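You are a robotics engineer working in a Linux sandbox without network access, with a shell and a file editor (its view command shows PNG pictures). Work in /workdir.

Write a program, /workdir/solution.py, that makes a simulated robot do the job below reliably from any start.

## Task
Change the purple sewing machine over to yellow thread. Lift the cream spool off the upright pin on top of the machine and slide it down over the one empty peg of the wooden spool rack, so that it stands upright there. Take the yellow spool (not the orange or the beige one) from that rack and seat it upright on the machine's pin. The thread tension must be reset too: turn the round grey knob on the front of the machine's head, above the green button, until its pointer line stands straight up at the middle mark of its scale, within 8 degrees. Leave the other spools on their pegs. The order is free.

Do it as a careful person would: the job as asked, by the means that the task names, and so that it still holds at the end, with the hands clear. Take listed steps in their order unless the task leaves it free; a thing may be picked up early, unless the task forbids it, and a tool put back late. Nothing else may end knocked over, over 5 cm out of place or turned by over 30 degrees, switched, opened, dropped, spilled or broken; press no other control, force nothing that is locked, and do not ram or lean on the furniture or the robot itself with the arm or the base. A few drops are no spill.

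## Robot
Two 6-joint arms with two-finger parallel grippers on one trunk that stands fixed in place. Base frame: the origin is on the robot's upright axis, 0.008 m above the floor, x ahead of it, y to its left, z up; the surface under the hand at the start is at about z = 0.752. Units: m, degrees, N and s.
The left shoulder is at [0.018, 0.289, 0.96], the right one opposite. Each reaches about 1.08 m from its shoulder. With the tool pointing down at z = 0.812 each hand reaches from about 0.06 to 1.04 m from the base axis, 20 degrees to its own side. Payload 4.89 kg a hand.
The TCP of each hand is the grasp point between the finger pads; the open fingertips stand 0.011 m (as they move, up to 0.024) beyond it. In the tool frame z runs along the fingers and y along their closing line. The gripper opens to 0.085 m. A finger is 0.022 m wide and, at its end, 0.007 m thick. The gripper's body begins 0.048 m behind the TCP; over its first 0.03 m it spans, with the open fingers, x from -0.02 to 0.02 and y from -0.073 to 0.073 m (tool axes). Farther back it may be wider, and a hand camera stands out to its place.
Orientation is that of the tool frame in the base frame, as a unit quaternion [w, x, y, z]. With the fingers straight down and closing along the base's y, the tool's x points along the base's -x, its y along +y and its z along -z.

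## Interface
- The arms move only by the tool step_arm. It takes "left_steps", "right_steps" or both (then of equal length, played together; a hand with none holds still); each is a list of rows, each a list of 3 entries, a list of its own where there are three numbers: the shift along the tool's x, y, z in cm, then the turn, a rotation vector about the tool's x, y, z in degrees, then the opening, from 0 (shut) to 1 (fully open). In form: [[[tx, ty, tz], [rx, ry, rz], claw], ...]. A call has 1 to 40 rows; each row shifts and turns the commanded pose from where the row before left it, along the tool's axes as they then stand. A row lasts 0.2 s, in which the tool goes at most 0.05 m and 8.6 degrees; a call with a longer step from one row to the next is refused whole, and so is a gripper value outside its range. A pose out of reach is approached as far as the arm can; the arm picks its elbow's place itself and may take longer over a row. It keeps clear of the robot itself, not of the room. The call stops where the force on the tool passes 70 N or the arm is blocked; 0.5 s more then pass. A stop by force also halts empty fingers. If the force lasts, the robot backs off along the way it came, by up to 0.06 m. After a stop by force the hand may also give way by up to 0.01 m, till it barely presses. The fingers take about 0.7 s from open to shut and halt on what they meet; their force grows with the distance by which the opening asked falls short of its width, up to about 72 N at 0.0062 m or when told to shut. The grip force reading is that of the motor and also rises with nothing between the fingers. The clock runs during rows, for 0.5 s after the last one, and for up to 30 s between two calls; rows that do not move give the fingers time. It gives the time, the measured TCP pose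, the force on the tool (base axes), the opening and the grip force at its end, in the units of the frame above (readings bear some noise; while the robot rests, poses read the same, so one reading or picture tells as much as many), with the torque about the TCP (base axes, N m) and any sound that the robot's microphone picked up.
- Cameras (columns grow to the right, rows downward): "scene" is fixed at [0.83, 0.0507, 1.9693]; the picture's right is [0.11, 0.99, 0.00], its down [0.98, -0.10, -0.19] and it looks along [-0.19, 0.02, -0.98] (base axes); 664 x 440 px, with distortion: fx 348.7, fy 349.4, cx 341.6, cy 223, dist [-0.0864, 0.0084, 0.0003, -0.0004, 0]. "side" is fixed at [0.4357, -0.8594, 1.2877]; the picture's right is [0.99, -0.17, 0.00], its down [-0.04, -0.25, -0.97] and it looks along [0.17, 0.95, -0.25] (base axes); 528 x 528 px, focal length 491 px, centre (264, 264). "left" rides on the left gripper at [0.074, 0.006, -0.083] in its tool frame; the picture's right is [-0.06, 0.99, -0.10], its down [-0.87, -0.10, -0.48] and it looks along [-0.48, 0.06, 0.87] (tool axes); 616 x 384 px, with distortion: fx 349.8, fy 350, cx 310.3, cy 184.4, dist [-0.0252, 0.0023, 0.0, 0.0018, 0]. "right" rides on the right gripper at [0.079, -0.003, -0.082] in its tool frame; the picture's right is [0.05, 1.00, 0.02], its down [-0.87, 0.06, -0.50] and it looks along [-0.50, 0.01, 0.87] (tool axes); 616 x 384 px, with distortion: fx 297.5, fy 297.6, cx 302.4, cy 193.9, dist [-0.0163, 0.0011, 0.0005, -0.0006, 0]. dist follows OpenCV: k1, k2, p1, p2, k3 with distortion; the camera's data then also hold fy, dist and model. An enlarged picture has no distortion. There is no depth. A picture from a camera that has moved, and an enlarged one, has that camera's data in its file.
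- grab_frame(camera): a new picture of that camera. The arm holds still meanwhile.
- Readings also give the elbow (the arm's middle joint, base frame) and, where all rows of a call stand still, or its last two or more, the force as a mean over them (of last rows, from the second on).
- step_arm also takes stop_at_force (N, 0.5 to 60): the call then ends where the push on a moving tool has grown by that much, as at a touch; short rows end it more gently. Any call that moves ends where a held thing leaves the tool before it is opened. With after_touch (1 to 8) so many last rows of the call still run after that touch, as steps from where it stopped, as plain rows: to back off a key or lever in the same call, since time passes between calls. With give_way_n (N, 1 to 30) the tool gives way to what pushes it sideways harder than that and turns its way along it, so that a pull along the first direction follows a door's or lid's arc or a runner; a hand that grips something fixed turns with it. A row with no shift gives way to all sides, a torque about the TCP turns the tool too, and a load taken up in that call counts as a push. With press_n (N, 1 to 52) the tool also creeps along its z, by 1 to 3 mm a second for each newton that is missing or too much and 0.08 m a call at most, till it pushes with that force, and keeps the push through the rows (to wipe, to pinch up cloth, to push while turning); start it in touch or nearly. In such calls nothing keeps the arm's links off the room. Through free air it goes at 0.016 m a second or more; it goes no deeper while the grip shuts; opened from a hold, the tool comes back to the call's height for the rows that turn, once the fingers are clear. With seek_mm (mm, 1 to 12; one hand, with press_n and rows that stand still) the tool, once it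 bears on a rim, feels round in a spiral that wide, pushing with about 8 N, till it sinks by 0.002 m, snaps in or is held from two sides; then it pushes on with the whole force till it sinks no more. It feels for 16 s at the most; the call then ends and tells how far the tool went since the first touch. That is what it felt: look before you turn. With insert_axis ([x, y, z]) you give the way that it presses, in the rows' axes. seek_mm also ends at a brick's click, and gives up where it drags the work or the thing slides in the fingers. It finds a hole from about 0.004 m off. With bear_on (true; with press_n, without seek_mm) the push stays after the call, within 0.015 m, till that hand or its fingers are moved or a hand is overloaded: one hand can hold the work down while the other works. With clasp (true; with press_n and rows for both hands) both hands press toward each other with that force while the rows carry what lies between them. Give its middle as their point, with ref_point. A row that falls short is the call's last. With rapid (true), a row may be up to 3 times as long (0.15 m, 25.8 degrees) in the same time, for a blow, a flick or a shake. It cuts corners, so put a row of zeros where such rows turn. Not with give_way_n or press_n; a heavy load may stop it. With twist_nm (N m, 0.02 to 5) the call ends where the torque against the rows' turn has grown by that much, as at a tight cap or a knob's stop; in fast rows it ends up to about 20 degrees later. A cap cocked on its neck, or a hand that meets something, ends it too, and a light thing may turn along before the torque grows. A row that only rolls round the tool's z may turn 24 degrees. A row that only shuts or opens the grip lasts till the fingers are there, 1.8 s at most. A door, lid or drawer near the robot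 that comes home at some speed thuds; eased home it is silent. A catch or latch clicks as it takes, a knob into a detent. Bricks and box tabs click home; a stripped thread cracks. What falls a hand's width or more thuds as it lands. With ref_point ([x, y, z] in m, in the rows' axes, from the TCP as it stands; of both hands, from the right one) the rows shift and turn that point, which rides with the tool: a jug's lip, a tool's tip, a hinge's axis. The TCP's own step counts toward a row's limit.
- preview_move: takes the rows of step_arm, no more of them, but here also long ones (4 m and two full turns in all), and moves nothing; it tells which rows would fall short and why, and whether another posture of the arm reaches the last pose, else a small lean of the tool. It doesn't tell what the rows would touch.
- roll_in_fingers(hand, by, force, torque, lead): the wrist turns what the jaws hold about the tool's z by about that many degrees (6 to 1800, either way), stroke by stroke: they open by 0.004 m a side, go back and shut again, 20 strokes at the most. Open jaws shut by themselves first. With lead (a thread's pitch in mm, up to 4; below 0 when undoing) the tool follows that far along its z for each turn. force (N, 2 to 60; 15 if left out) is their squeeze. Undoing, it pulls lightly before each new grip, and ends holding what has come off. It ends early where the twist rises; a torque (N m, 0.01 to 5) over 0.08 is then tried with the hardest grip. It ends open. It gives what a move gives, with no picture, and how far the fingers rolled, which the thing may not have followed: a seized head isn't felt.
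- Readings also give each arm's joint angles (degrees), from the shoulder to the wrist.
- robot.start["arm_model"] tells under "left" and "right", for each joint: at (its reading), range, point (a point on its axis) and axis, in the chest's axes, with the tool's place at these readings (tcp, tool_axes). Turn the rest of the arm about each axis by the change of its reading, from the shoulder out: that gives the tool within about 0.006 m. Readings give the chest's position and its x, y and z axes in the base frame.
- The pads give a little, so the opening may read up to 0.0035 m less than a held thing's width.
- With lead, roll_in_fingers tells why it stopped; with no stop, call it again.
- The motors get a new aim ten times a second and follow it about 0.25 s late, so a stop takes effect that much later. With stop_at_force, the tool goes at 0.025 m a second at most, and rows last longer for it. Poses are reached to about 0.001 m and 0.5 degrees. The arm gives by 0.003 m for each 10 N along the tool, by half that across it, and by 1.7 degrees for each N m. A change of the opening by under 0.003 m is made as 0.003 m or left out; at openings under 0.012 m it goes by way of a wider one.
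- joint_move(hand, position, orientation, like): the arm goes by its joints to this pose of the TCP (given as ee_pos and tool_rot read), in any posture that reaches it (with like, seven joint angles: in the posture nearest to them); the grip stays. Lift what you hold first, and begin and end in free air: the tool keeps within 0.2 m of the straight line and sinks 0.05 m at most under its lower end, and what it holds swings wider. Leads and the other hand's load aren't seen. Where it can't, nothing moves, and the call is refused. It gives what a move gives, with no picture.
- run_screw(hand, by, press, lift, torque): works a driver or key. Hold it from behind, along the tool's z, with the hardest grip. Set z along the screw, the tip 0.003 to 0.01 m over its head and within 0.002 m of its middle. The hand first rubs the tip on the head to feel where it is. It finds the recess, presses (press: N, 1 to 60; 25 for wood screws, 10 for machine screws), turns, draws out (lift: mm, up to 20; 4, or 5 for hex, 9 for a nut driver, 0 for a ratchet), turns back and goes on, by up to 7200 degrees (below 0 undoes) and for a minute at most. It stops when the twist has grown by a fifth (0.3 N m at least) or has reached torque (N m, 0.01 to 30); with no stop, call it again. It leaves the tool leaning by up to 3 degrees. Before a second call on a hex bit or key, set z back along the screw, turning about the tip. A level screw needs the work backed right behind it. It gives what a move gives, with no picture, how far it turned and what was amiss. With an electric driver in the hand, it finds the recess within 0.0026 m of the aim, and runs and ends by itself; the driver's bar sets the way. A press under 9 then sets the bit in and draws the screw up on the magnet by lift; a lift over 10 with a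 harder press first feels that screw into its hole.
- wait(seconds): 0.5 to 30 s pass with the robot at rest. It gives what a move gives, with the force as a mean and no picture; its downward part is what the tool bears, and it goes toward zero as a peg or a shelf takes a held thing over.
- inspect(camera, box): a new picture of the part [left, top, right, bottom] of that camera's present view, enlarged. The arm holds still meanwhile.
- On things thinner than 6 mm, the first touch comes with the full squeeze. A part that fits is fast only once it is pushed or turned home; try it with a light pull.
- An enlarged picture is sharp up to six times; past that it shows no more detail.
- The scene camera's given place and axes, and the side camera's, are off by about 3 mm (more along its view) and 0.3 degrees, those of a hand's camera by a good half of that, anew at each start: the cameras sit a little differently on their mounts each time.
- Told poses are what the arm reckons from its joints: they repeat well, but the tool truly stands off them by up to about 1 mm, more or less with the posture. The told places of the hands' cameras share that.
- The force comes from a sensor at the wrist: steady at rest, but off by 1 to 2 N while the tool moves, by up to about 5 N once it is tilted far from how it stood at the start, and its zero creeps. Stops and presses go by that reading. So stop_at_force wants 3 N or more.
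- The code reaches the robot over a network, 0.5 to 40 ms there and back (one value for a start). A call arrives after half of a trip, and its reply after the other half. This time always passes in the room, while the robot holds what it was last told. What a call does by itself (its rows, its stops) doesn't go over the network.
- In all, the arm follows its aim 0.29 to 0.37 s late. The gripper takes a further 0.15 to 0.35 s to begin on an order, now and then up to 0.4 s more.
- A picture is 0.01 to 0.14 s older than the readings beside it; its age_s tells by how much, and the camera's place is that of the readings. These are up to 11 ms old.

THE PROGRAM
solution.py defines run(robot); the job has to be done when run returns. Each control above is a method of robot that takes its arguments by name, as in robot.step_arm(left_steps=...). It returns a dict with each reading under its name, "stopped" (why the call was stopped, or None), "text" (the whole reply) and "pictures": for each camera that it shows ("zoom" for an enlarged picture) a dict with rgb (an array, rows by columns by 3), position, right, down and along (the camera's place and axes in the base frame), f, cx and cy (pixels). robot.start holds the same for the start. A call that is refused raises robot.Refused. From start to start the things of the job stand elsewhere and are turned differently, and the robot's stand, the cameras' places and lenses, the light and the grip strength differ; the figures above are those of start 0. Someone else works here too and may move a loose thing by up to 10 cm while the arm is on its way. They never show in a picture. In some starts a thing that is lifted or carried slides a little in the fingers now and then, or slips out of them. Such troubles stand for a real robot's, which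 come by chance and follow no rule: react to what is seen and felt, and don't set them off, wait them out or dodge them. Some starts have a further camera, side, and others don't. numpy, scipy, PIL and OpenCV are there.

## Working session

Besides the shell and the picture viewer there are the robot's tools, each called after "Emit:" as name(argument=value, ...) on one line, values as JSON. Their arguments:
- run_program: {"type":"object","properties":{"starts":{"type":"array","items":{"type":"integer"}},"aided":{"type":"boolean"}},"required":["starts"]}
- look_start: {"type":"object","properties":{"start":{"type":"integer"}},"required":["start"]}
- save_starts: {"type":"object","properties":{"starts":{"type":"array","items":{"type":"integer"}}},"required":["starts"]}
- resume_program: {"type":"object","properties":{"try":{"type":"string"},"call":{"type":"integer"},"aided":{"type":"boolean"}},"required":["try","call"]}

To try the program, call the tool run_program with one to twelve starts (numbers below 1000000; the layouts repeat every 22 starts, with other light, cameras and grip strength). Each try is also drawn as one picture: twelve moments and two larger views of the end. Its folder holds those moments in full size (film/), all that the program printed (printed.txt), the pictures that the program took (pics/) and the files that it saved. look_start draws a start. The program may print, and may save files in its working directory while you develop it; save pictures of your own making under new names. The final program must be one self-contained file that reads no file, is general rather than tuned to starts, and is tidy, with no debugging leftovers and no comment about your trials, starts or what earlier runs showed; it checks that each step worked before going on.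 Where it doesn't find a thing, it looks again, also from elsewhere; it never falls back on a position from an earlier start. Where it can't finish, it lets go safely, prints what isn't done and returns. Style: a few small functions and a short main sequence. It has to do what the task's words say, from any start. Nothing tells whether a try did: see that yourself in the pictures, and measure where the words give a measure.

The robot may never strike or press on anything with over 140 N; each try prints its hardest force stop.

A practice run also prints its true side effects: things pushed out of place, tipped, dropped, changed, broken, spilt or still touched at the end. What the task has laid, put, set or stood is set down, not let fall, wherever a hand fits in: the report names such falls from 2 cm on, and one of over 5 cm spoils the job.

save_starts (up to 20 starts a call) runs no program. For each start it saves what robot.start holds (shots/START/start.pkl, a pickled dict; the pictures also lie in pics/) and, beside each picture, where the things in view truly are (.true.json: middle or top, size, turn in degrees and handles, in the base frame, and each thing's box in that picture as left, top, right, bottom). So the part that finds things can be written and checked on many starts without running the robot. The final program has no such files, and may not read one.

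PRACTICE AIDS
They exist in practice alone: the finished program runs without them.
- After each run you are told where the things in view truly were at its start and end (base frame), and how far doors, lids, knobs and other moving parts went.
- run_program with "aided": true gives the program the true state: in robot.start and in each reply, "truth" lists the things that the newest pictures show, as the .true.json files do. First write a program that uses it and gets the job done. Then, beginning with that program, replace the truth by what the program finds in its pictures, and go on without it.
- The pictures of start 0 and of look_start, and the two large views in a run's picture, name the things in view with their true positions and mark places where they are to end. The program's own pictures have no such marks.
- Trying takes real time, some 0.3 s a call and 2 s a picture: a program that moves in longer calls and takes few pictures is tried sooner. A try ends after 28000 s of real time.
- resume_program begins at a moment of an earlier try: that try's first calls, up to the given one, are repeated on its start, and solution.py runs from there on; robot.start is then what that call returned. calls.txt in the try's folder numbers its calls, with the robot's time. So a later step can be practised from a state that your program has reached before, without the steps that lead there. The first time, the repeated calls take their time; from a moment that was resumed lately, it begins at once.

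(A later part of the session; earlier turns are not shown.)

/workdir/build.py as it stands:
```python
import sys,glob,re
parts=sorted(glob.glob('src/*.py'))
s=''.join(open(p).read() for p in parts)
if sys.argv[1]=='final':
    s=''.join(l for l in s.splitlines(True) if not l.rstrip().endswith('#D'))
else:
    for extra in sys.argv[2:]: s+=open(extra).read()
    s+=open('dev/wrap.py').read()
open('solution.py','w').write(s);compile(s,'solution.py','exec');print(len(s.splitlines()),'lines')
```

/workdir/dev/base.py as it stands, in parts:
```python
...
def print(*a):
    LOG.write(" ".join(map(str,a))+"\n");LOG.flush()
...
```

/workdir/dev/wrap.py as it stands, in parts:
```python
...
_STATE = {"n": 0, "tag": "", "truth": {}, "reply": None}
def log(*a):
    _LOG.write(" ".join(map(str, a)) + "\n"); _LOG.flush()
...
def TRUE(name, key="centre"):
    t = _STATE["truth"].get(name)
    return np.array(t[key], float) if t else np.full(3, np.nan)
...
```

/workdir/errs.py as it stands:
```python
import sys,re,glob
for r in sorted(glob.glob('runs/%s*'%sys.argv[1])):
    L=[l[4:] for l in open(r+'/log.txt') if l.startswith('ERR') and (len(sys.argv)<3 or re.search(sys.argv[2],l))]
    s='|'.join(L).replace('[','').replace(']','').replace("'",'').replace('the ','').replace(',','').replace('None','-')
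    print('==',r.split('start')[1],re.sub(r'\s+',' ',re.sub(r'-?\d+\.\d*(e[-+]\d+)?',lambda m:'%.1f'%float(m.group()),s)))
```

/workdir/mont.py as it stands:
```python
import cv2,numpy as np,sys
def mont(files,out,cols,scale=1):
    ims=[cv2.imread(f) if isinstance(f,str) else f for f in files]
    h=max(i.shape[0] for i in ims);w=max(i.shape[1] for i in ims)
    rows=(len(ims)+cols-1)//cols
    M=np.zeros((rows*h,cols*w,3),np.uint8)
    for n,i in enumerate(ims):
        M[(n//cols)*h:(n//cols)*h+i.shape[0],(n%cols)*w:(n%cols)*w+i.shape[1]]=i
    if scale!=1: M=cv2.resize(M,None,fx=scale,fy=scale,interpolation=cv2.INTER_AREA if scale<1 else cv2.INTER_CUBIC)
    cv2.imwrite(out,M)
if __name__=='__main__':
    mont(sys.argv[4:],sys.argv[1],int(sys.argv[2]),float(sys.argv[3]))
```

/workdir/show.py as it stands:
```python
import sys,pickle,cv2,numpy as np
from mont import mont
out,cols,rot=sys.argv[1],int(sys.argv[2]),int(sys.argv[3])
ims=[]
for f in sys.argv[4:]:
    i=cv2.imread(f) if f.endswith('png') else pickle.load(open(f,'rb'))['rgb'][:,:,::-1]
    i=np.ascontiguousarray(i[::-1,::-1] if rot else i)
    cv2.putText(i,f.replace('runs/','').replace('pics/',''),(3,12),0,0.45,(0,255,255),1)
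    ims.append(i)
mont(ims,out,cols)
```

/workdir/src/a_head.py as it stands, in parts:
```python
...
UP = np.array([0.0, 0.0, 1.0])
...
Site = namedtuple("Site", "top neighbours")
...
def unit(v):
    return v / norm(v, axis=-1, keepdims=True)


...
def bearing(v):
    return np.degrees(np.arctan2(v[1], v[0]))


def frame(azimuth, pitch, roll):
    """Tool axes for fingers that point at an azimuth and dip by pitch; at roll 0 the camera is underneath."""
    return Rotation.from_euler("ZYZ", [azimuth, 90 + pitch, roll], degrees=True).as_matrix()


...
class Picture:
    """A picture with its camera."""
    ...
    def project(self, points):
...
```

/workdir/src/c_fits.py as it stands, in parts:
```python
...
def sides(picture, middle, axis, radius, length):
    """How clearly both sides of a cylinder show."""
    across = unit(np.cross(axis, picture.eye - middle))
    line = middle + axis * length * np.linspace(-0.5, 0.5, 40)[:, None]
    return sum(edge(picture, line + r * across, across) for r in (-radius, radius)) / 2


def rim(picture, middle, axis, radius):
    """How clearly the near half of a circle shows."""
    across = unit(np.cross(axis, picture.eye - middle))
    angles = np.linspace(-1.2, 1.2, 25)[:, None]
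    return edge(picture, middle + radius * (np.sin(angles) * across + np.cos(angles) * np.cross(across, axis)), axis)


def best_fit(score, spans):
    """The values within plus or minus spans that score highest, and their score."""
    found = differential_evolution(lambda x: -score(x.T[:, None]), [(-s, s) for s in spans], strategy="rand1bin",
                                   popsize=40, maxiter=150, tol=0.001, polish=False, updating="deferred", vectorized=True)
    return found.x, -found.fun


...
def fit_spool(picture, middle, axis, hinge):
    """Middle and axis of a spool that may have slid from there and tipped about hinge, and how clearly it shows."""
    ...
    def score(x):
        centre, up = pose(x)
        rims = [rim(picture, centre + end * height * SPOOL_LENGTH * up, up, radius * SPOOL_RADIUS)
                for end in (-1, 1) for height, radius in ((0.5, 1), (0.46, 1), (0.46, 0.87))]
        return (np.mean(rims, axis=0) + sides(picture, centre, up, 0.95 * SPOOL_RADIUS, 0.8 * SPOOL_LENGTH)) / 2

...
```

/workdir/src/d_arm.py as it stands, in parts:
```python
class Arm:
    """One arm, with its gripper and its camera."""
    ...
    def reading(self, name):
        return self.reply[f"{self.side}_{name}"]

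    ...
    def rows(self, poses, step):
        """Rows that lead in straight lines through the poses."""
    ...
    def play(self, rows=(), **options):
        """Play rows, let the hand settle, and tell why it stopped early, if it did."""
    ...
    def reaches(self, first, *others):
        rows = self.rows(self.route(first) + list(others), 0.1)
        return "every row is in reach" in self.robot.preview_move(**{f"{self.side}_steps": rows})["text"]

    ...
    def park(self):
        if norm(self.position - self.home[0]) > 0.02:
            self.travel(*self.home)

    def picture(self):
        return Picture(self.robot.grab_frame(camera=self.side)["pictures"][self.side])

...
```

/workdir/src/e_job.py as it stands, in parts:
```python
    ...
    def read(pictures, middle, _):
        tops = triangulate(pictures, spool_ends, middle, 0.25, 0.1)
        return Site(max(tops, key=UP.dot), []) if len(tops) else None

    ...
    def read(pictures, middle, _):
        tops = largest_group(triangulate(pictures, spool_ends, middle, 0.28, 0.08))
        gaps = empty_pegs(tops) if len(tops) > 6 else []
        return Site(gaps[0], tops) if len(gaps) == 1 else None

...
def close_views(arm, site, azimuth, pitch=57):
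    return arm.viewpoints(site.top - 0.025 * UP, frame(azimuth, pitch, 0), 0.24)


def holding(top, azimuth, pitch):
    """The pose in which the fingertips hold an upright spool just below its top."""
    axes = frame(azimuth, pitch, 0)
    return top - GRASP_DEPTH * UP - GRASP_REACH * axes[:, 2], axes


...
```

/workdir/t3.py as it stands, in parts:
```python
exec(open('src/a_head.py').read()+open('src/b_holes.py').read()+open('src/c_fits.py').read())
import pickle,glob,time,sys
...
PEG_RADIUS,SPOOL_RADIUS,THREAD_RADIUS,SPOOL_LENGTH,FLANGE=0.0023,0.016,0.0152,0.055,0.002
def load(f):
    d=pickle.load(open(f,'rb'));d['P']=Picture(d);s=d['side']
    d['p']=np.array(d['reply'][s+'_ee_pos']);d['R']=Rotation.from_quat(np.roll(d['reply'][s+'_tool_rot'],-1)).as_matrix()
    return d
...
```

```bash
cd /workdir && python errs.py 013 '^ERR (options|peg|hand|above|left|seek|push|touch|pinch|TRO)' | sed 's/options \([^|]\{0,70\}\)[^|]*/opt \1/g' | cut -c1-1300; for s in 1033 1021; do n=$(grep -n "ERR options" runs/013_start$s/log.txt | head -1 | cut -d: -f1); m=$(grep -n "ERR survey the spool" runs/013_start$s/log.txt | head -1 | cut -d: -f1); echo $s;  sed -n "$((m+1)),$((m+10))p" runs/013_start$s/log.txt | sed 's/preview left left hand would fall short//' | cut -c1-130; done
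```

```text
== 1021 opt (l 50 -11 -) (r 50 26 -) (l 43 -11 -) (r 43 26 -) (l 36 -11 -) (r 36 2|TROUBLE neither arm reaches both places |opt (l 50 -11 -) (r 50 26 -) (l 43 -11 -) (r 43 26 -) (l 36 -11 -) (r 36 2|TROUBLE neither arm reaches both places |opt (l 50 -11 -) (r 50 26 -) (l 43 -11 -) (r 43 26 -) (l 36 -11 -) (r 36 2|TROUBLE neither arm reaches both places |opt (l 50 -11 -) (r 50 26 -) (l 43 -11 -) (r 43 26 -) (l 36 -11 -) (r 36 2|TROUBLE neither arm reaches both places |touch -2.6 |pinch -9.1 32.4 
== 1022 opt (l 50 -10 20) (r 50 27 24) (l 43 -10 20) (r 43 27 24) (l 36 -10 20) (r|hand 1.8 2.0 -0.9 tilt 1.6 q 5.7 |peg 20 1.0 2.7 q 4.3 |hand 2.0 -0.3 -1.0 tilt 1.8 q 5.5 |above 0.4 0.1 |left 15.1 -0.9 0.5 |push 12.6 |hand 0.6 0.0 -0.9 tilt -2.1 q 5.3 |above 0.9 0.7 |left 14.8 0.3 0.1 |push 13.2 |hand 0.6 -0.2 -1.0 tilt -1.8 q 5.3 |above -0.7 0.5 |left 15.2 -1.4 -0.3 |push 13.1 |TROUBLE spool does not go down over peg |peg 19 2.0 3.2 q 4.3 |hand -6.3 0.2 1.1 tilt -16.8 q 4.4 |above 0.4 -0.5 |left 3.3 -0.5 -0.5 |push 3.3 |opt (r 50 104 27) (l 50 62 -10) (r 43 104 27) (l 43 62 -10) (r 36 104 27) |hand 1.2 1.2 1.0 tilt 0.6 q 6.7 |peg 27 -0.5 -0.3 q 7.5 |hand 3.3 -1.2 0.1 tilt 2.3 q 6.8 |above -0.2 -1.0 |left 47.7 -0.2 0.1 |seek -2.5 1.6 0.1 |touch -5.5 |pinch -12.2 32.4 
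== 1026 opt (l 50 -16 -24) (r 50 22 -19) (l 43 -16 -24) (r 43 22 -19) (l 36 -16 -2|hand 0.8 -0.4 0.5 tilt 0.5 q 6.0 |peg -24 5.0 -1.4 q 5.6 |hand 1.5 0.5 -0.6 tilt 2.2 q 5.6 |above 0.6 0.0 |left -2.9 -0.3 -0.0 |opt (r 50 101 22) (l 50 - -16) (r 43 101 22) (l 43 - -16) (r 36 101 22) (l|hand -1.0 0.6 -1.0 tilt -0.7 q 5.6 |peg 22 0.8 0.4 q 7.5 |hand 0.0 -0.9 -1.9 tilt 1.1 q 6.8 |above 0.4 0.4 |left -2.5 -0.4 -0.1 |touch -8.8 |pinch -15.0 32.3 
== 1027 opt (l 50 -18 14) (r 50 18 55) (l 43 -18 14) (r 43 18 55) (l 36 -18 14) (r|hand 0.8 -0.6 0.7 tilt 3.5 q 5.8 |peg 14 0.1 0.1 q 4.3 |hand -0.3 1.9 0.5 tilt 2.4 q 5.2 |above -0.7 0.7 |left -0.8 -1.3 -0.5 |opt (r 50 79 18) (l 50 72 -18) (r 43 79 18) (l 43 72 -18) (r 36 79 18) (l |hand 1.6 -0.5 -0.5 tilt 1.1 q 5.3 |peg 18 -0.4 0.1 q 6.7 |hand 1.9 -2.1 -1.6 tilt 1.2 q 6.2 |above -0.3 -0.1 |left 50.0 -0.1 0.0 |seek 0.0 1.4 -1.0 |touch -6.2 |pinch -12.4 32.4 
== 1033 opt (l 50 -11 -) (r 50 26 -) (l 43 -11 -) (r 43 26 -) (l 36 -11 -) (r 36 2|TROUBLE neither arm reaches both places |opt (l 50 -11 -) (r 50 26 -) (l 43 -11 -) (r 43 26 -) (l 36 -11 -) (r 36 2|TROUBLE neither arm reaches both places |opt (l 50 -11 -) (r 50 26 -) (l 43 -11 -) (r 43 26 -) (l 36 -11 -) (r 36 2|TROUBLE neither arm reaches both places |opt (l 50 -11 -) (r 50 26 -) (l 43 -11 -) (r 43 26 -) (l 36 -11 -) (r 36 2|TROUBLE neither arm reaches both places |touch -4.1 |pinch -10.7 32.5 
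1033
preview left every row is in reach
: row 3, 4, 5, 6, 7, 8, 9, 10, 11, 12 (row 3: the arm would meet the robot's body; short by 0.025 m and 2.0 degrees; another
: row 3, 4, 5, 6, 7, 8, 9, 10, 11, 12 (row 3: the arm would meet the robot's body; short by 0.05 m and 2.0 degrees; no clear
: row 3, 4, 5, 6, 7, 8, 9, 10, 11, 12 (row 3: the arm would meet the robot's body; short by 0.065 m and 3.0 degrees; another
: row 4, 5, 6, 7, 8, 9, 10, 11, 12 (row 4: the arm would meet the robot's body; short by 0.075 m and 8.0 degrees; no clear p
: row 11, 12, 13 (row 11: the arm would meet the robot's body; short by 0.086 m and 4.0 degrees; another posture of the arm 
: row 4, 5, 6, 7, 8, 9, 10, 11, 12 (row 4: the arm would meet the robot's body; short by 0.012 m and 2.0 degrees; no clear p
: row 8, 9, 10, 11 (row 8: the arm would meet the robot's body; short by 0.049 m and 0.0 degrees; another posture of the arm
: row 7, 8, 9, 10, 11, 12 (row 7: the arm would meet the robot's body; short by 0.016 m and 0.0 degrees; no clear posture re
preview right every row is in reach
1021
preview left every row is in reach
: row 4, 5, 6, 7, 8, 9, 10, 11, 12 (row 4: the arm can't take that pose from this posture; short by 0.034 m and 2.0 degrees;
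: row 3, 4, 5, 6, 7, 8, 9, 10, 11, 12 (row 3: the arm would meet the robot's body; short by 0.041 m and 3.0 degrees; no clea
: row 3, 4, 5, 6, 7, 8, 9, 10, 11, 12 (row 3: the arm would meet the robot's body; short by 0.039 m and 2.0 degrees; no clea
: row 4, 5, 6, 7, 8, 9, 10, 11 (row 4: the arm would meet the robot's body; short by 0.039 m and 0.0 degrees; no clear postu
: row 3, 4, 5, 6, 7, 8, 9, 10, 11, 12 (row 3: the arm would meet the robot's body; short by 0.061 m and 6.0 degrees; another
: row 5, 6, 7, 8, 9, 10, 11 (row 5: the arm would meet the robot's body; short by 0.048 m and 0.0 degrees; no clear posture 
: row 6, 7, 8, 9, 10, 11 (row 6: the arm would meet the robot's body; short by 0.047 m and 0.0 degrees; no clear posture rea
: row 7, 8, 9, 10, 11, 12 (row 7: the arm would meet the robot's body; short by 0.01 m and 0.0 degrees; no clear posture rea
preview right every row is in reach
```

```bash
cd /workdir && s=1022; n=$(grep -n "ERR left" runs/013_start$s/log.txt | head -1 | cut -d: -f1); sed -n "$((n-3)),$((n+3))p" runs/013_start$s/log.txt | sed 's/step_arm //;s/|.*//' | cut -c1-330; grep -n "stop_at_force" runs/013_start1022/calls.txt | head -3 | cut -c1-60,200-260; sed -n 1,3p runs/013_start1022/calls.txt | cut -c1-150; cat dev/e5.py | head -30
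```

```text
left {} t 64.8 [0.3381, 0.1433, 0.8685] F [2.2, 0.5, -1.0] gap 0.0296 q [46.0, 9.8, 0.0, 145.9, 174.7, 125.9, 59.7] None 
ERR above [0.3876 0.1329]
left {'stop_at_force': 4} t 70.2 [0.3369, 0.1431, 0.8246] F [1.6, -0.2, -1.7] gap 0.0296 q [46.2, 19.9, 0.0, 146.9, 185.6, 125.9, 59.9] stopped in row 24 (left hand): the force on the tool changed by as much as was asked; the commanded pose now lies on the row's line, as far along as the tool got 
ERR left 15.09999999999995 [-0.8775  0.4824]
left {'stop_at_force': 10} t 71.5 [0.3369, 0.1428, 0.8221] F [3.2, 0.8, -1.7] gap 0.0296 q [46.1, 20.3, 0.0, 147.0, 186.0, 125.6, 60.0] stopped in row 4 (left hand): the force on the tool changed by as much as was asked; the commanded pose now lies on the row's line, as far along as the tool got 
ERR push 12.600000000000003
left {} t 73.7 [0.3381, 0.1428, 0.8768] F [2.5, 0.3, -2.2] gap 0.0296 q [46.2, 8.2, 0.0, 145.4, 172.3, 126.1, 59.8] None 
1 0.1 s grab_frame
2 0.1 s grab_frame
3 2.9 s step_arm


def carry(arm, name, dst, top, seat, az0, az1):
    for pitch in (50, 42, 35):
        R0, R1 = frame(az0, pitch, 0), frame(az1, pitch, 0)
        if arm.reaches((top+0.07*UP, R0), (top-0.02*UP, R0)) and arm.reaches((seat+0.07*UP, R1), (seat-0.02*UP, R1)): break
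    else: raise Trouble('no reach')
    TAG('spool')
    P = arm.look(top-0.02*UP, frame(az0, 50, 0), 0.25)
    f = triangulate(P, spool_ends, top, 0.012, 0.012)
    log('ERR close', (f-TRUE(name)-0.0275*UP)*1e3)
    if len(f): top = f[0]
    arm.gap = 0.047
    arm.move(top+0.04*UP, R0)
    arm.feel(top-0.015*UP)
    TAG('between'); arm.picture()
    arm.grip(0)
    TAG('held'); arm.picture()
    arm.move(top+0.05*UP, step=0.005)
    arm.picture()
    TAG('peg')
    P = arm.look(seat-0.025*UP, frame(az1, 50, 0), 0.25)
    arm.move(seat+0.05*UP, R1)
    TAG('held'); arm.picture()
    log('ERR seat', pitch, (TRUE(name)-TRUE(dst,'top'))*1e3, _STATE['truth'][name]['tilt'])
    d = (TRUE(name)-TRUE(dst,'top'))*[1,1,0]
    if norm(d) > 0.03: raise Trouble('dropped')
    arm.move(arm.position-d-0.006*UP, R1)
    arm.feel(arm.position-0.075*UP, step=0.002)
    if arm.position[2] > seat[2]:
```

```bash
cd /workdir && grep -n " 64.8 s" runs/013_start1022/calls.txt; cat > dev/e6.py <<'E'

def run(robot):
    arm = Arm(robot, "left"); arm.gap = 0
    def st(t):
        F, T = np.array(arm.reading("wrist_force")), np.array(arm.reading("wrist_torque"))
        tr = _STATE["truth"].get("cream thread spool", {})
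        log("ERR", t, arm.position * 1e3, "F", F - F0, "T", (T - T0) * 1e3, "true", (TRUE("cream thread spool") - TRUE("free rack peg", "top")) * 1e3, tr.get("tilt"))
    arm.play(); F0, T0 = np.array(arm.reading("wrist_force")), np.array(arm.reading("wrist_torque"))
    arm.picture(); st("above")
    arm.play(arm.rows([(arm.position - 0.038 * UP, arm.axes)], 0.003)); st("38")
    for i in range(7):
        arm.play(arm.rows([(arm.position - 0.002 * UP, arm.axes)], 0.003)); arm.picture(); st(i)
        if norm(np.array(arm.reading("wrist_force")) - F0) > 15: break
    for c in ("side", "scene"):
        try:
            p = Picture(robot.grab_frame(camera=c)["pictures"][c]); u, v = p.project(arm.position - [0.06, 0, -0.03])
            robot.inspect(camera=c, box=[int(u - 70), int(v - 50), int(u + 70), int(v + 50)])
        except robot.Refused: pass
E
python build.py dev dev/e6.py
```

```text
70:70 64.8 s step_arm
745 lines
```

Emit:
resume_program(try="013_start1022", call=70, aided=true)

```text
start 1022: the program ran to its end; ended at 79 s after 22 calls; force stops 0; side effects: spool cream is still touched; picture: runs/014_start1022/film.png
truly, at the start (base frame, m): cream thread spool middle [0.874, 0.141, 1.025], turned -84.0 degrees; free rack peg top [0.343, 0.145, 0.764], turned -72.0 degrees; yellow thread spool middle [0.514, -0.166, 0.821], turned 69.0 degrees; spool pin top [0.874, 0.141, 0.998], turned -84.0 degrees; tension dial middle [0.794, 0.34, 0.94], turned to -38.0 degrees (shut -40.0, open 40.0); orange thread spool middle [0.497, -0.11, 0.821], turned 12.0 degrees; red thread spool middle [0.479, -0.055, 0.821], turned -25.0 degrees; pink thread spool middle [0.461, 0.0, 0.821], turned -62.0 degrees; brown thread spool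 middle [0.432, -0.131, 0.791], turned 113.0 degrees; green thread spool middle [0.45, -0.187, 0.791], turned 150.0 degrees; beige thread spool middle [0.414, -0.076, 0.791], turned 76.0 degrees; purple thread spool middle [0.443, 0.055, 0.821], turned -99.0 degrees; black thread spool middle [0.396, -0.021, 0.791], turned 39.0 degrees
truly, at the end (base frame, m): cream thread spool middle [0.34, 0.144, 0.797], turned -48.0 degrees; free rack peg top [0.341, 0.144, 0.764], turned -72.0 degrees; yellow thread spool middle [0.514, -0.165, 0.821], turned 70.0 degrees; spool pin top [0.874, 0.141, 0.998], turned -84.0 degrees; tension dial middle [0.794, 0.34, 0.94], turned to -38.0 degrees (shut -40.0, open 40.0); white thread spool middle [0.358, 0.089, 0.791], turned -35.0 degrees; teal thread spool middle [0.404, 0.165, 0.821], turned -173.0 degrees; blue thread spool middle [0.423, 0.11, 0.821], turned -136.0 degrees; grey thread spool middle [0.376, 0.033, 0.791], turned 2.0 degrees; purple thread spool middle [0.441, 0.055, 0.821], turned -99.0 degrees; black thread spool middle [0.394, -0.022, 0.791], turned 39.0 degrees; pink thread spool middle [0.459, 0.0, 0.821], turned -62.0 degrees; spool rack middle [0.427, -0.011, 0.793], turned -72.0 degrees; beige thread spool middle [0.413, -0.076, 0.791], turned 76.0 degrees; red thread spool middle [0.478, -0.055, 0.821], turned -25.0 degrees; brown thread spool middle [0.431, -0.131, 0.791], turned 113.0 degrees
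truly, parts that move: tension dial turns from -40 (shut) to 40 (open) degrees: -38 at the start, -38 to -38 on the way, -38 at the end; speed control slides from -32 (shut) to 32 (open) mm: 0 at the start, 0 to 0 on the way, 0 at the end; needle button slides from 0 (shut) to 3 (open) mm: -0 at the start, -0 to -0 on the way, -0 at the end; thread take-up slides from -2 (shut) to 36 (open) mm: -0 at the start, -0 to -0 on the way, -0 at the end; winder spindle turns from 0 (shut) to 360 (open) degrees: 0 at the start, 0 to 0 on the way, 0 at the end; bobbin winder lever turns from 0 (shut) to 35 (open) degrees: 0 at the start, 0 to 0 on the way, 0 at the end; reset button slides from 0 (shut) to 3 (open) mm: -0 at the start, -0 to -0 on the way, -0 at the end; hand wheel turns from 0 (shut) to 360 (open) degrees: 0 at the start, 0 to 0 on the way, 0 at the end
```

```bash
cd /workdir && python errs.py 014 | tr '|' '\n'; ls runs/014*/*.pkl | tr '\n' ' '; python show.py my/a.png 2 0 runs/014*/p009*.pkl $(ls runs/014*/*zoom.pkl | head -1)
```

```text
== 1022 above 338.1 143.5 868.9 F 0.0 0.0 0.0 T 0.0 0.0 0.0 true -1.0 0.0 85.0 2 
38 337.9 142.8 830.9 F 1.9 0.6 0.6 T 0.0 -10.0 20.0 true -1.0 0.0 47.0 4 
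0 338.0 142.4 828.8 F 0.6 0.1 0.0 T -10.0 -20.0 20.0 true -1.0 0.0 45.0 4 
1 338.1 143.0 826.6 F 0.5 0.1 0.0 T -10.0 10.0 40.0 true -1.0 0.0 42.0 4 
2 337.6 143.2 825.4 F 2.3 0.2 0.5 T -20.0 -30.0 30.0 true -2.0 0.0 41.0 4 
3 337.6 143.5 823.4 F 0.9 0.6 0.4 T -100.0 50.0 -30.0 true -1.0 0.0 39.0 4 
4 337.3 142.2 821.4 F 1.8 0.0 0.1 T 30.0 -40.0 10.0 true -1.0 -1.0 37.0 4 
5 337.1 142.3 819.8 F 0.8 -0.3 0.0 T 30.0 70.0 40.0 true -1.0 -1.0 36.0 4 
6 337.3 143.1 817.0 F -0.3 0.3 -0.5 T -80.0 50.0 -10.0 true -1.0 0.0 34.0 4 
runs/014_start1022/p001__left.pkl runs/014_start1022/p002__left.pkl runs/014_start1022/p003__left.pkl runs/014_start1022/p004__left.pkl runs/014_start1022/p005__left.pkl runs/014_start1022/p006__left.pkl runs/014_start1022/p007__left.pkl runs/014_start1022/p008__left.pkl runs/014_start1022/p009__left.pkl runs/014_start1022/p010__side.pkl runs/014_start1022/p011__zoom.pkl runs/014_start1022/p012__scene.pkl runs/014_start1022/p013__zoom.pkl 
```

View /workdir/my/a.png

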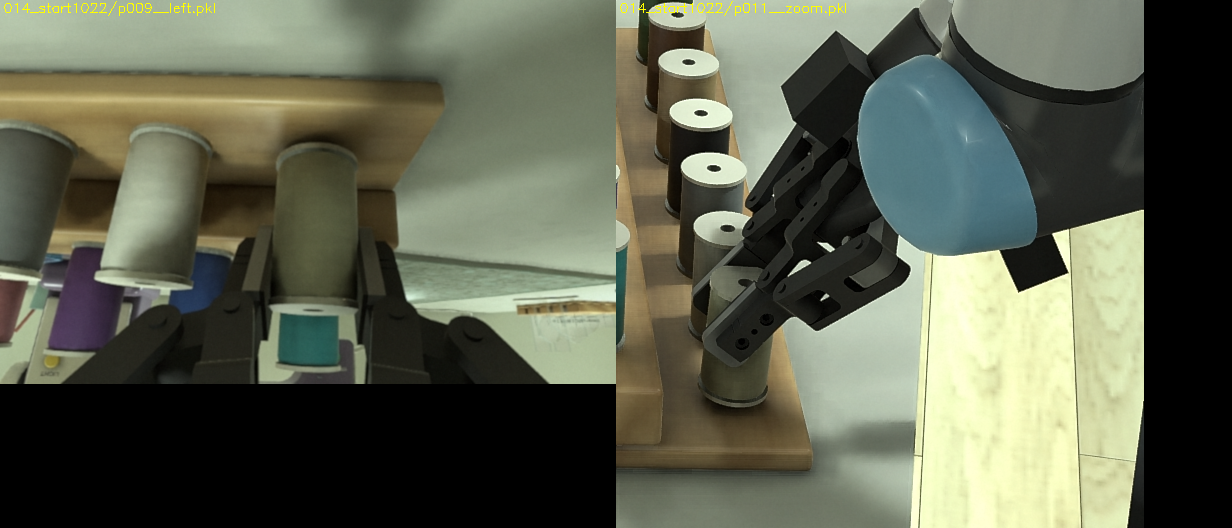

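```bash
cd /workdir && cat > dev/e7.py <<'E'

def run(robot):
    arms = Arm(robot, "left"), Arm(robot, "right")
    for a in arms: a.park()
    arm = arms[0]
    def code(top, az, pitch):
        site = Site(np.array(top), [])
        w = arm.reaches(*[holding(site.top + h * UP, az, pitch) for h in (0.075, -0.015)])
        if not w: return "."
        for c, extra in (("A", 7), ("B", 15)):
            if arm.reaches(*close_views(arm, site, az, pitch + extra)): return c
        return "w"
    for x in (0.30, 0.33):
        for y in (0.0, 0.1, 0.2, 0.3, 0.4):
            log("ERR", int(x * 100), int(y * 100), *["".join(code([x, y, 0.83], az, pitch) for az in range(-45, 61, 15)) for pitch in (50, 58, 66)])
    for x in (0.88, 0.94, 1.0):
        for y, z in ((0.0, 1.07), (0.0, 1.12), (0.13, 1.07), (0.13, 1.12)):
            top = np.array([x, y, z]); az = bearing(top - arm.shoulder)
            log("ERR", int(x * 100), int(y * 100), int(z * 100), "".join(code(top, az, pitch) for pitch in (43, 50, 58, 66)), "".join(".V"[arm.reaches(*close_views(arm, Site(top, []), az, p))] for p in (57, 65, 73, 81)))
E
python build.py dev dev/e7.py
```

```text
746 lines
```

Emit:
resume_program(try="013_start1027", call=3)

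```text
start 1027: the program ran to its end; ended at 9 s after 507 calls; force stops 0; side effects: none; picture: runs/015_start1027/film.png
truly, at the start (base frame, m): cream thread spool middle [0.918, -0.002, 1.042], turned -91.0 degrees; free rack peg top [0.365, 0.194, 0.78], turned -91.0 degrees; yellow thread spool middle [0.429, -0.155, 0.838], turned -72.0 degrees; spool pin top [0.918, -0.002, 1.014], turned -91.0 degrees; tension dial middle [0.865, 0.206, 0.956], turned to -38.0 degrees (shut -40.0, open 40.0)
truly, at the end (base frame, m): cream thread spool middle [0.918, -0.002, 1.042], turned -91.0 degrees; free rack peg top [0.365, 0.194, 0.78], turned -91.0 degrees; yellow thread spool middle [0.429, -0.155, 0.838], turned -72.0 degrees; spool pin top [0.918, -0.002, 1.014], turned -91.0 degrees; tension dial middle [0.865, 0.206, 0.956], turned to -38.0 degrees (shut -40.0, open 40.0); spent reel middle [0.615, -0.454, 0.79], turned -43.0 degrees; scrap bowl middle [0.602, -0.448, 0.792], turned -43.0 degrees; spent reel middle [0.591, -0.438, 0.79], turned -43.0 degrees; marker cap middle [0.651, 0.677, 0.773], turned -83.0 degrees
truly, parts that move: tension dial turns from -40 (shut) to 40 (open) degrees: -38 at the start, -38 to -38 on the way, -38 at the end
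```

```bash
cd /workdir && grep ^ERR runs/015*/log.txt
```

```text
ERR 30 0 AAAAAAAB AAAAAAAA AAAAAAAA
ERR 30 10 ..AAAAAA .AAAAAAA AAAAAAAA
ERR 30 20 .....AAA ....AAAA ....AAAA
ERR 30 30 .......A .......A .......A
ERR 30 40 ........ ........ ........
ERR 33 0 AAAAAAAB AAAAAAAA AAAAAAAA
ERR 33 10 .AAAAAAA AAAAAAAA AAAAAAAA
ERR 33 20 ....AAAA ....AAAA ...AAAAA
ERR 33 30 ......AA .......A ......AA
ERR 33 40 ........ ........ ........
ERR 88 0 107 AAAw VV..
ERR 88 0 112 AAw. V...
ERR 88 13 107 AAAw VV..
ERR 88 13 112 AAAw VV..
ERR 94 0 107 AAw. V...
ERR 94 0 112 Aw.. ....
ERR 94 13 107 AAww V...
ERR 94 13 112 AAw. V...
ERR 100 0 107 A... ....
ERR 100 0 112 .... ....
ERR 100 13 107 AA.. V...
ERR 100 13 112 Aw.. ....
```

```bash
cd /workdir && cat > dev/e7.py <<'E'

def run(robot):
    arms = Arm(robot, "left"), Arm(robot, "right")
    for a in arms: a.park()
    def code(arm, top, az, pitch):
        site = Site(np.array(top), [])
        w = arm.reaches(*[holding(site.top + h * UP, az, pitch) for h in (0.075, -0.015)])
        if not w: return "."
        for c, extra in (("A", 7), ("B", 15)):
            if arm.reaches(*close_views(arm, site, az, pitch + extra)): return c
        return "w"
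    for x in (0.30, 0.33, 0.36):
        for y in (0.27, 0.33, 0.39, 0.45):
            log("ERR", int(x * 100), int(y * 100), "L", *["".join(code(arms[0], [x, y, 0.83], az, pitch) for az in range(-120, 121, 15)) for pitch in (50, 58)],
                "R", *["".join(code(arms[1], [x, y, 0.83], az, pitch) for az in range(-15, 121, 15)) for pitch in (50, 58)])
E
python build.py dev dev/e7.py
```

```text
742 lines
```

Emit:
resume_program(try="013_start1027", call=3)

```text
start 1027: the program ran to its end; ended at 10 s after 1004 calls; force stops 0; side effects: none; picture: runs/016_start1027/film.png
truly, at the start (base frame, m): cream thread spool middle [0.918, -0.002, 1.042], turned -91.0 degrees; free rack peg top [0.365, 0.194, 0.78], turned -91.0 degrees; yellow thread spool middle [0.429, -0.155, 0.838], turned -72.0 degrees; spool pin top [0.918, -0.002, 1.014], turned -91.0 degrees; tension dial middle [0.865, 0.206, 0.956], turned to -38.0 degrees (shut -40.0, open 40.0)
truly, at the end (base frame, m): cream thread spool middle [0.918, -0.002, 1.042], turned -91.0 degrees; free rack peg top [0.365, 0.194, 0.78], turned -91.0 degrees; yellow thread spool middle [0.429, -0.155, 0.838], turned -72.0 degrees; spool pin top [0.918, -0.002, 1.014], turned -91.0 degrees; tension dial middle [0.865, 0.206, 0.956], turned to -38.0 degrees (shut -40.0, open 40.0); spent reel middle [0.615, -0.454, 0.79], turned -43.0 degrees; scrap bowl middle [0.602, -0.448, 0.792], turned -43.0 degrees; spent reel middle [0.591, -0.438, 0.79], turned -43.0 degrees; marker cap middle [0.651, 0.677, 0.773], turned -83.0 degrees
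truly, parts that move: tension dial turns from -40 (shut) to 40 (open) degrees: -38 at the start, -38 to -38 on the way, -38 at the end
```

```bash
cd /workdir && grep ^ERR runs/016*/log.txt; grep "^preview right" runs/016*/log.txt | sed 's/.*(row [0-9]*: //;s/;.*//' | sort | uniq -c
```

```text
ERR 30 27 L Aw.........AAAAAA AB.........AAAAAA R ......wAAA ......wwAA
ERR 30 33 L Aw..........AAAAA Aw...........AAAA R ........wA .........w
ERR 30 39 L AA............AAA AA............AAA R .........w .........w
ERR 30 45 L wAA............AA BAA............AA R .......www .......www
ERR 33 27 L AAB........AAAAAA AAA........AAAAAA R ....wwwAAA ....wwwAAA
ERR 33 33 L AAw.........AAAAA AAB.........AAAAA R ......wwAA .....wwwwA
ERR 33 39 L AAA..........AAAA AAAw.........AAAA R ......wwwA ......wwww
ERR 33 45 L AAAw..........AAA AAAB..........AAA R ......wBwA ......wABA
ERR 36 27 L AAA.......AAAAAAA AAA.......AAAAAAA R ....wwAAAA ...wBwwAAA
ERR 36 33 L AAAB........AAAAA AAAA........AAAAA R ....wwwAAA ....wBwwAA
ERR 36 39 L AAAB.........AAAA AAAA.........AAAA R .....wBwAA .....BABAA
ERR 36 45 L AAAAB........AAAA AAAAA........AAAA R ......AAAA ......AAAA
    150 preview right every row is in reach
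    244 the arm would meet the other arm
```

```bash
cd /workdir && cat > t11.py <<'E'
from t3 import *
for f in sorted(glob.glob('runs/014*/p00[2359]__left.pkl'))+sorted(glob.glob('runs/013_start1022/p0[12]*_[bph]*_left.pkl')):
    d=load(f);R=d['R'];axis=R@frame(0,50,0)[2];m=d['p']+0.01*R[:,2]+(0.015-0.0275)*axis
    c,a,q=fit_spool(d['P'],m,axis,R[:,1])
    print(f[-22:-9],'tool',Rotation.from_matrix(R).as_euler('ZYZ',degrees=True),(c-m)@R@frame(0,50,0).T*1e3,'tilt %.1f q %.2f'%(np.degrees(a@np.cross(R[:,1],UP)),q),'t %.0f'%d['reply']['clock'],d['reply']['left_finger_force'])
E
python t11.py
```

```text
art1022/p002_ tool [ 19.9 140.   -0.1] [ 2.3 -0.4 -1.8] tilt 2.4 q 0.55 t 66 67.7
art1022/p003_ tool [ 19.9 140.   -0.1] [-1.5  0.4  0.7] tilt 1.5 q 0.58 t 71 67.5
art1022/p005_ tool [ 19.9 139.9  -0.1] [-1.6 -0.   0.6] tilt 1.4 q 0.59 t 73 67.8
art1022/p009_ tool [ 19.9 140.6  -0.1] [-1.7 -0.2 -1.8] tilt 6.3 q 0.57 t 78 67.4
/p014_between tool [-10.  139.9   0.3] [ 1.6  1.9 -0.8] tilt 1.1 q 0.57 t 44 0.0
1022/p015_peg tool [ 20.1 146.8   0.1] [ 1.8 -0.4 -1.2] tilt 7.8 q 0.48 t 58 67.7
1022/p016_peg tool [ 19.7 147.1  -0.1] [ 2.  -0.  -1.6] tilt 9.1 q 0.50 t 60 67.9
1022/p017_peg tool [ 20.3 147.    0.4] [-0.7  0.1  0.5] tilt 13.1 q 0.53 t 61 67.9
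022/p018_held tool [ 19.7 140.   -0.2] [ 2.1 -0.3 -1. ] tilt 2.1 q 0.55 t 63 67.2
022/p019_held tool [ 20.2 139.9   0.3] [ 0.5  0.  -0.9] tilt -2.1 q 0.53 t 74 67.6
022/p020_held tool [ 20.2 139.9   0.3] [ 0.6 -0.2 -1. ] tilt -1.8 q 0.53 t 85 67.9
1022/p025_peg tool [ 19.8 147.1   0.1] [-6.2 -0.2  1.1] tilt -10.1 q 0.44 t 123 66.8
1022/p026_peg tool [ 19.2 147.1  -0. ] [-6.9 -0.1  1.3] tilt -10.3 q 0.43 t 124 67.3
1022/p027_peg tool [ 19.2 146.7  -0.3] [-6.5 -0.1  0.8] tilt -10.4 q 0.47 t 126 67.5
022/p028_held tool [ 19.3 140.3  -0. ] [-6.2  0.2  1.1] tilt -16.7 q 0.44 t 127 67.1
```

```bash
cd /workdir && cat > t12.py <<'E'
from t3 import *
def draw2(d,c,up,Z=3):
    p=d['P'];g=d['rgb'][:,:,::-1]/255;im=cv2.resize(np.uint8(255*g**0.55),None,fx=Z,fy=Z,interpolation=cv2.INTER_CUBIC)
    a=unit(np.cross(up,p.eye-c));f=np.cross(a,up);t=np.linspace(-1.2,1.2,9)[:,None]
    pts=[c+e*h*SPOOL_LENGTH*up+r*SPOOL_RADIUS*(np.sin(t)*a+np.cos(t)*f) for e in(-1,1) for h,r in ((0.5, 1), (0.46, 1), (0.46, 0.87))]+[c+t/1.2*0.022*up+s*0.95*SPOOL_RADIUS*a for s in (-1,1)]
    for u,v in p.project(np.vstack(pts))*Z: cv2.circle(im,(int(u),int(v)),1,(0,0,255),-1)
    u,v=(p.project(c)*Z).astype(int)
    return im[v+100*Z:max(v-100*Z,0):-1,u+62*Z:u-62*Z:-1]
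if __name__=='__main__':
  ims=[]
  for f in ['runs/014_start1022/p002__left.pkl','runs/014_start1022/p003__left.pkl','runs/013_start1022/p017_peg_left.pkl']+glob.glob('runs/013_start1022/*held_right.pkl'):
    d=load(f);R=d['R'];axis=R@frame(0,50,0)[2];m=d['p']+0.01*R[:,2]+(0.015-0.0275)*axis
    c,a,q=fit_spool(d['P'],m,axis,R[:,1]);ims.append(draw2(d,c,a))
  mont(ims,'my/a.png',4)
E
python t12.py
```

```text
(no output)
```

View /workdir/my/a.png

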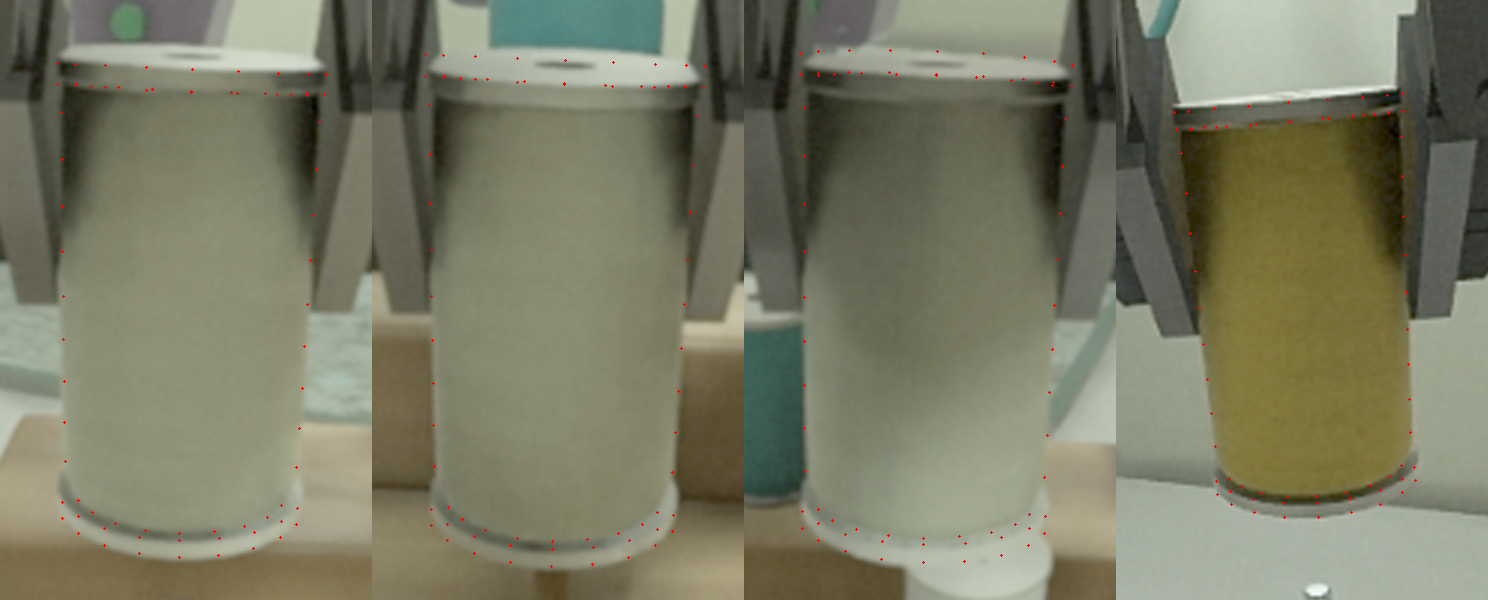

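```bash
cd /workdir && python - <<'E'
def rep(a,b):
    global s
    assert s.count(a)==1,a
    s=s.replace(a,b)
p='src/c_fits.py';s=open(p).read()
rep('''        rims = [rim(picture, centre + end * height * SPOOL_LENGTH * up, up, radius * SPOOL_RADIUS)
                for end in (-1, 1) for height, radius in ((0.5, 1), (0.46, 1), (0.46, 0.87))]
''','''        rims = [rim(picture, centre + height * SPOOL_LENGTH * up, up, radius * SPOOL_RADIUS)
                for height, radius in ((0.5, 1), (0.46, 1), (-0.46, 0.87), (-0.46, 1), (-0.5, 1))]
''')
open(p,'w').write(s)
E
cat > t13.py <<'E'
from t12 import *
from multiprocessing import Pool
def one(f):
    new='/013' in f or '/014' in f;pitch=50 if new else 42
    d=load(f);R=d['R'];axis=R@frame(0,pitch,0)[2];m=d['p']+0.01*new*R[:,2]+(0.015-0.0275)*axis
    c,a,q=fit_spool(d['P'],m,axis,R[:,1]);B=R@frame(0,pitch,0).T
    return [*((c-m)@B*1e3),np.degrees((a@B)[0]),q*10]
if __name__=='__main__':
  G=[]
  for r in sorted(glob.glob('runs/01[013]*')):
    fs=sorted(glob.glob(r+'/p*.pkl'))
    for i,f in enumerate(fs):
        if 'between' in f and i+4<len(fs) and 'held' in fs[i+4]: G.append(fs[i:i+5])
  X=np.array(Pool(8).map(one,sum(G,[]))).reshape(-1,5,5)
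  for g,x in zip(G,X): print(g[0][5:8],g[0][14:18],g[0][-9:-4],'fwd',x[:,0],'up',x[:,2],'tilt',x[:,3],'q %.1f'%x[:,4].min())
  print(np.median(X[:,0],0),X[:,0].std(0),np.median(X[:,4],0))
E
nproc; OMP_NUM_THREADS=1 python t13.py | tr -s ' '
```

```text
2
010 1023 _left fwd [0.9 0.6 0.8 0.4 0.5] up [-0.6 -0.7 -0.6 -0.5 -0.6] tilt [0.8 1.2 1.4 1.1 1.4] q 4.9
010 1023 _left fwd [0.7 0.6 0.5 0.5 0.6] up [-0.5 -0.5 -0.7 -0.6 -0.6] tilt [-0.3 0.1 0.2 -0.2 -0.1] q 5.6
010 1024 right fwd [0.8 1.2 1.2 0.2 0.9] up [ 0.4 -0.6 -0.8 -0.2 -0.5] tilt [1. 2. 2.7 2.6 2.1] q 5.7
010 1025 _left fwd [ 0.1 -0.6 -0.5 -0.5 -0.7] up [-0.8 -1.3 -1.2 -1.2 -1.2] tilt [-0.7 1.5 1.1 1.2 0.5] q 5.0
010 1025 right fwd [ 1.3 -3.1 -3.1 -3.1 -3.2] up [-0.8 0.9 1.5 0.5 1. ] tilt [0.5 0. 0.4 0.6 0.3] q 6.1
011 1026 _left fwd [ 0.1 -0.4 -0.7 -0.7 -0.1] up [1.9 1.6 1.5 0.1 1.5] tilt [ 0.5 0.3 0.4 8. -0.3] q 5.3
011 1026 right fwd [0.4 1.4 0.8 1.1 1. ] up [-0.9 -1.6 -1.8 -1.8 -1.9] tilt [-2.2 0.6 0.5 0.6 0.3] q 5.3
011 1027 _left fwd [ 0.3 -1.1 -2. -1.6 -0.2] up [ 1.1 1.8 1.2 0.7 -0. ] tilt [1.9 1.1 4.8 3.1 8.5] q 4.3
011 1027 right fwd [1.3 1.7 1.6 1.5 1.3] up [0.4 0.5 0.4 0.3 0.5] tilt [ 0.6 -3.4 -2.6 -2.2 1.9] q 5.2
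011 1028 _left fwd [-1.2 -3.8 -3.9 -3.4 -3.5] up [-0.6 -0. -0.2 0.2 0.1] tilt [-0.5 0.2 0.2 0.5 0.2] q 5.1
011 1028 right fwd [2.3 4. 4. 3.7 3.9] up [-0.7 -0.6 -1. -0.8 -0.8] tilt [-4.8 1.6 2.9 0.9 3.1] q 5.2
011 1029 right fwd [-0.3 -0.6 -0.4 -0.3 -0.4] up [-0.8 -0.7 -0.6 -0.7 -0.9] tilt [ 0.1 -0.3 -0.2 0.4 -0.1] q 6.2
011 1029 right fwd [ 0.2 -0.2 -0.6 -0.1 -0.6] up [0.1 0.4 0.4 0.3 0.5] tilt [ 0.7 -0.1 -0.2 -0.3 -0.7] q 5.5
011 1030 right fwd [-0.2 -0.5 -0.8 -0.9 -0.9] up [-0.7 -0.8 -1. -1. -1.2] tilt [0.5 0.9 1.5 2. 2.4] q 6.4
011 1030 right fwd [ 0.1 -0.5 -0.5 -0.4 -0.1] up [-0.7 -1.1 -1.1 -0.9 -1.2] tilt [ 0.4 -0.5 -0.4 -0.9 -0.1] q 6.1
011 1031 _left fwd [ 1.3 -2.6 -2.4 -2.6 -2.4] up [0. 1.7 1.6 1.6 1.9] tilt [ 1.1 -1.1 -0.9 -1.3 -1.5] q 5.4
011 1031 right fwd [-0.1 -1.6 -1.5 -1.6 -6.9] up [-0.3 0.5 0.6 0.5 2.8] tilt [-0.2 2.7 2.9 3.1 -3.1] q 5.8
011 1032 right fwd [ 1. -0.4 -0.4 -0.3 -0.4] up [-0.4 0. -0.3 -0.2 0.2] tilt [ 1.4 -0.6 -0.3 0.6 -0.7] q 5.0
011 1032 right fwd [ 0.9 -3.4 -3.2 -2.9 -2.8] up [ 1. -0.4 -0.3 -0.5 -0.4] tilt [ 0.4 -2.5 -3. -2.3 -2.4] q 5.6
011 1033 _left fwd [1.2 1. 1.1 0.6 1. ] up [0.9 0.6 0.8 0.5 0.5] tilt [1.3 0.5 1.3 1.5 0.9] q 5.1
011 1033 _left fwd [1.8 2. 2.2 2. 2.4] up [-0. -0.5 -0.8 -0.5 -0.6] tilt [-0.8 0.9 1.4 0.2 1.7] q 5.4
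013 1022 _left fwd [ 1.6 1.1 1.7 -0.8 1.9] up [-0.7 -0.8 -1.4 -0.4 -0.9] tilt [ 1.1 0. 1.6 10.6 1.6] q 4.8
013 1022 right fwd [1.3 2.7 2.5 2.6 3. ] up [1. 0.1 0. 0.1 0.3] tilt [0.8 1.6 1.2 1.7 1.6] q 6.5
013 1026 _left fwd [0.8 1.2 1.8 1.3 1.1] up [ 0.5 -0.7 -0.4 -0.4 -0.4] tilt [0.2 1.4 2. 1. 1.2] q 5.4
013 1026 right fwd [-1.1 0.6 0.5 0.6 0.3] up [-1. -2. -2. -1.9 -2.1] tilt [-0.6 1. 1.2 1.3 1.2] q 5.6
013 1027 _left fwd [ 0.7 0.1 -1. -0.5 -0.8] up [0.8 0.5 1. 0.7 0.8] tilt [3.3 2. 2.3 2.4 1.5] q 4.8
013 1027 right fwd [1.6 2.1 1.9 2.1 1.9] up [-0.5 -1.7 -1.4 -1.7 -1.5] tilt [0.3 1.3 0.8 1.7 1.3] q 5.3
[ 0.8 0.3 -0.4 0.5 5.8] [0.8 0.6 0.8 1.4 0.4] [-0.1 -1. -0.4 0.9 5.9]
```

```bash
cd /workdir && cat > t14.py <<'E'
from t12 import *
def fit2(picture, middle, axis, hinge,pen,wr,ln):
    def pose(x):
        return middle + x[..., :3] @ [np.cross(hinge, axis), hinge, axis], unit(axis + x[..., 3:] * np.cross(hinge, axis))
    def score(x):
        centre, up = pose(x)
        rims = [rim(picture, centre + height * SPOOL_LENGTH * up, up, radius * SPOOL_RADIUS)
                for height, radius in ((0.5, 1), (0.46, 1), (-0.46, 0.87), (-0.46, 1), (-0.5, 1))]
        return wr*np.mean(rims, axis=0) + (1-wr)*sides(picture, centre, up, 0.95 * SPOOL_RADIUS, ln * SPOOL_LENGTH)-pen*abs(x[:,0,3])
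    x, clarity = best_fit(score, (0.014, 0.006, 0.014, 0.4))
    return *pose(x), clarity
fs=['runs/011_start1026/p017_peg_left.pkl','runs/011_start1027/p018_held_left.pkl','runs/011_start1027/p016_peg_left.pkl','runs/013_start1022/p017_peg_left.pkl','runs/013_start1022/p028_held_left.pkl','runs/014_start1022/p003__left.pkl']+glob.glob('runs/011_start1028/*between_right.pkl')
ims=[]
for par in ((0,.5,.8),(0.1,.5,.8),(0,.7,.8),(0.05,.7,.8),(0.1,.7,.8)):
  o=[]
  for f in fs:
    new='/013' in f or '/014' in f;pitch=50 if new else 42
    d=load(f);R=d['R'];axis=R@frame(0,pitch,0)[2];m=d['p']+0.01*new*R[:,2]+(0.015-0.0275)*axis
    c,a,q=fit2(d['P'],m,axis,R[:,1],*par);B=R@frame(0,pitch,0).T
    o.append('%5.1f/%5.1f'%(((c-m)@B*1e3)[0],np.degrees((a@B)[0])))
    if par==(0,.5,.8) and f in (fs[0],fs[1],fs[4]): ims.append(draw2(d,c,a))
  print(par,*o)
mont(ims,'my/a.png',3)
E
python t14.py
```

```text
(0, 0.5, 0.8)  -0.7/  8.0  -0.4/  9.0  -2.0/  5.0  -0.8/ 10.8  -6.3/-17.0  -0.2/ -2.6   2.3/ -4.7
(0.1, 0.5, 0.8)  -0.7/  0.4  -0.5/ -1.5  -1.3/ -0.0   1.0/  0.0  -6.3/-17.0  -0.1/ -2.4   1.6/ -2.1
(0, 0.7, 0.8)  -1.3/  9.2  -0.1/  8.0   1.0/  0.8   1.2/  0.2  -5.1/-16.3   0.1/ -2.4   2.4/ -4.9
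(0.05, 0.7, 0.8)  -0.5/ -0.4  -0.5/ -1.3   0.9/  0.9   1.4/  0.3  -5.0/-16.1   0.2/ -2.2   2.4/ -4.8
(0.1, 0.7, 0.8)  -0.5/ -0.4  -0.5/ -1.4   1.0/  0.7   1.2/  0.1  -5.0/-16.1   0.2/ -2.1   2.4/ -4.6
```

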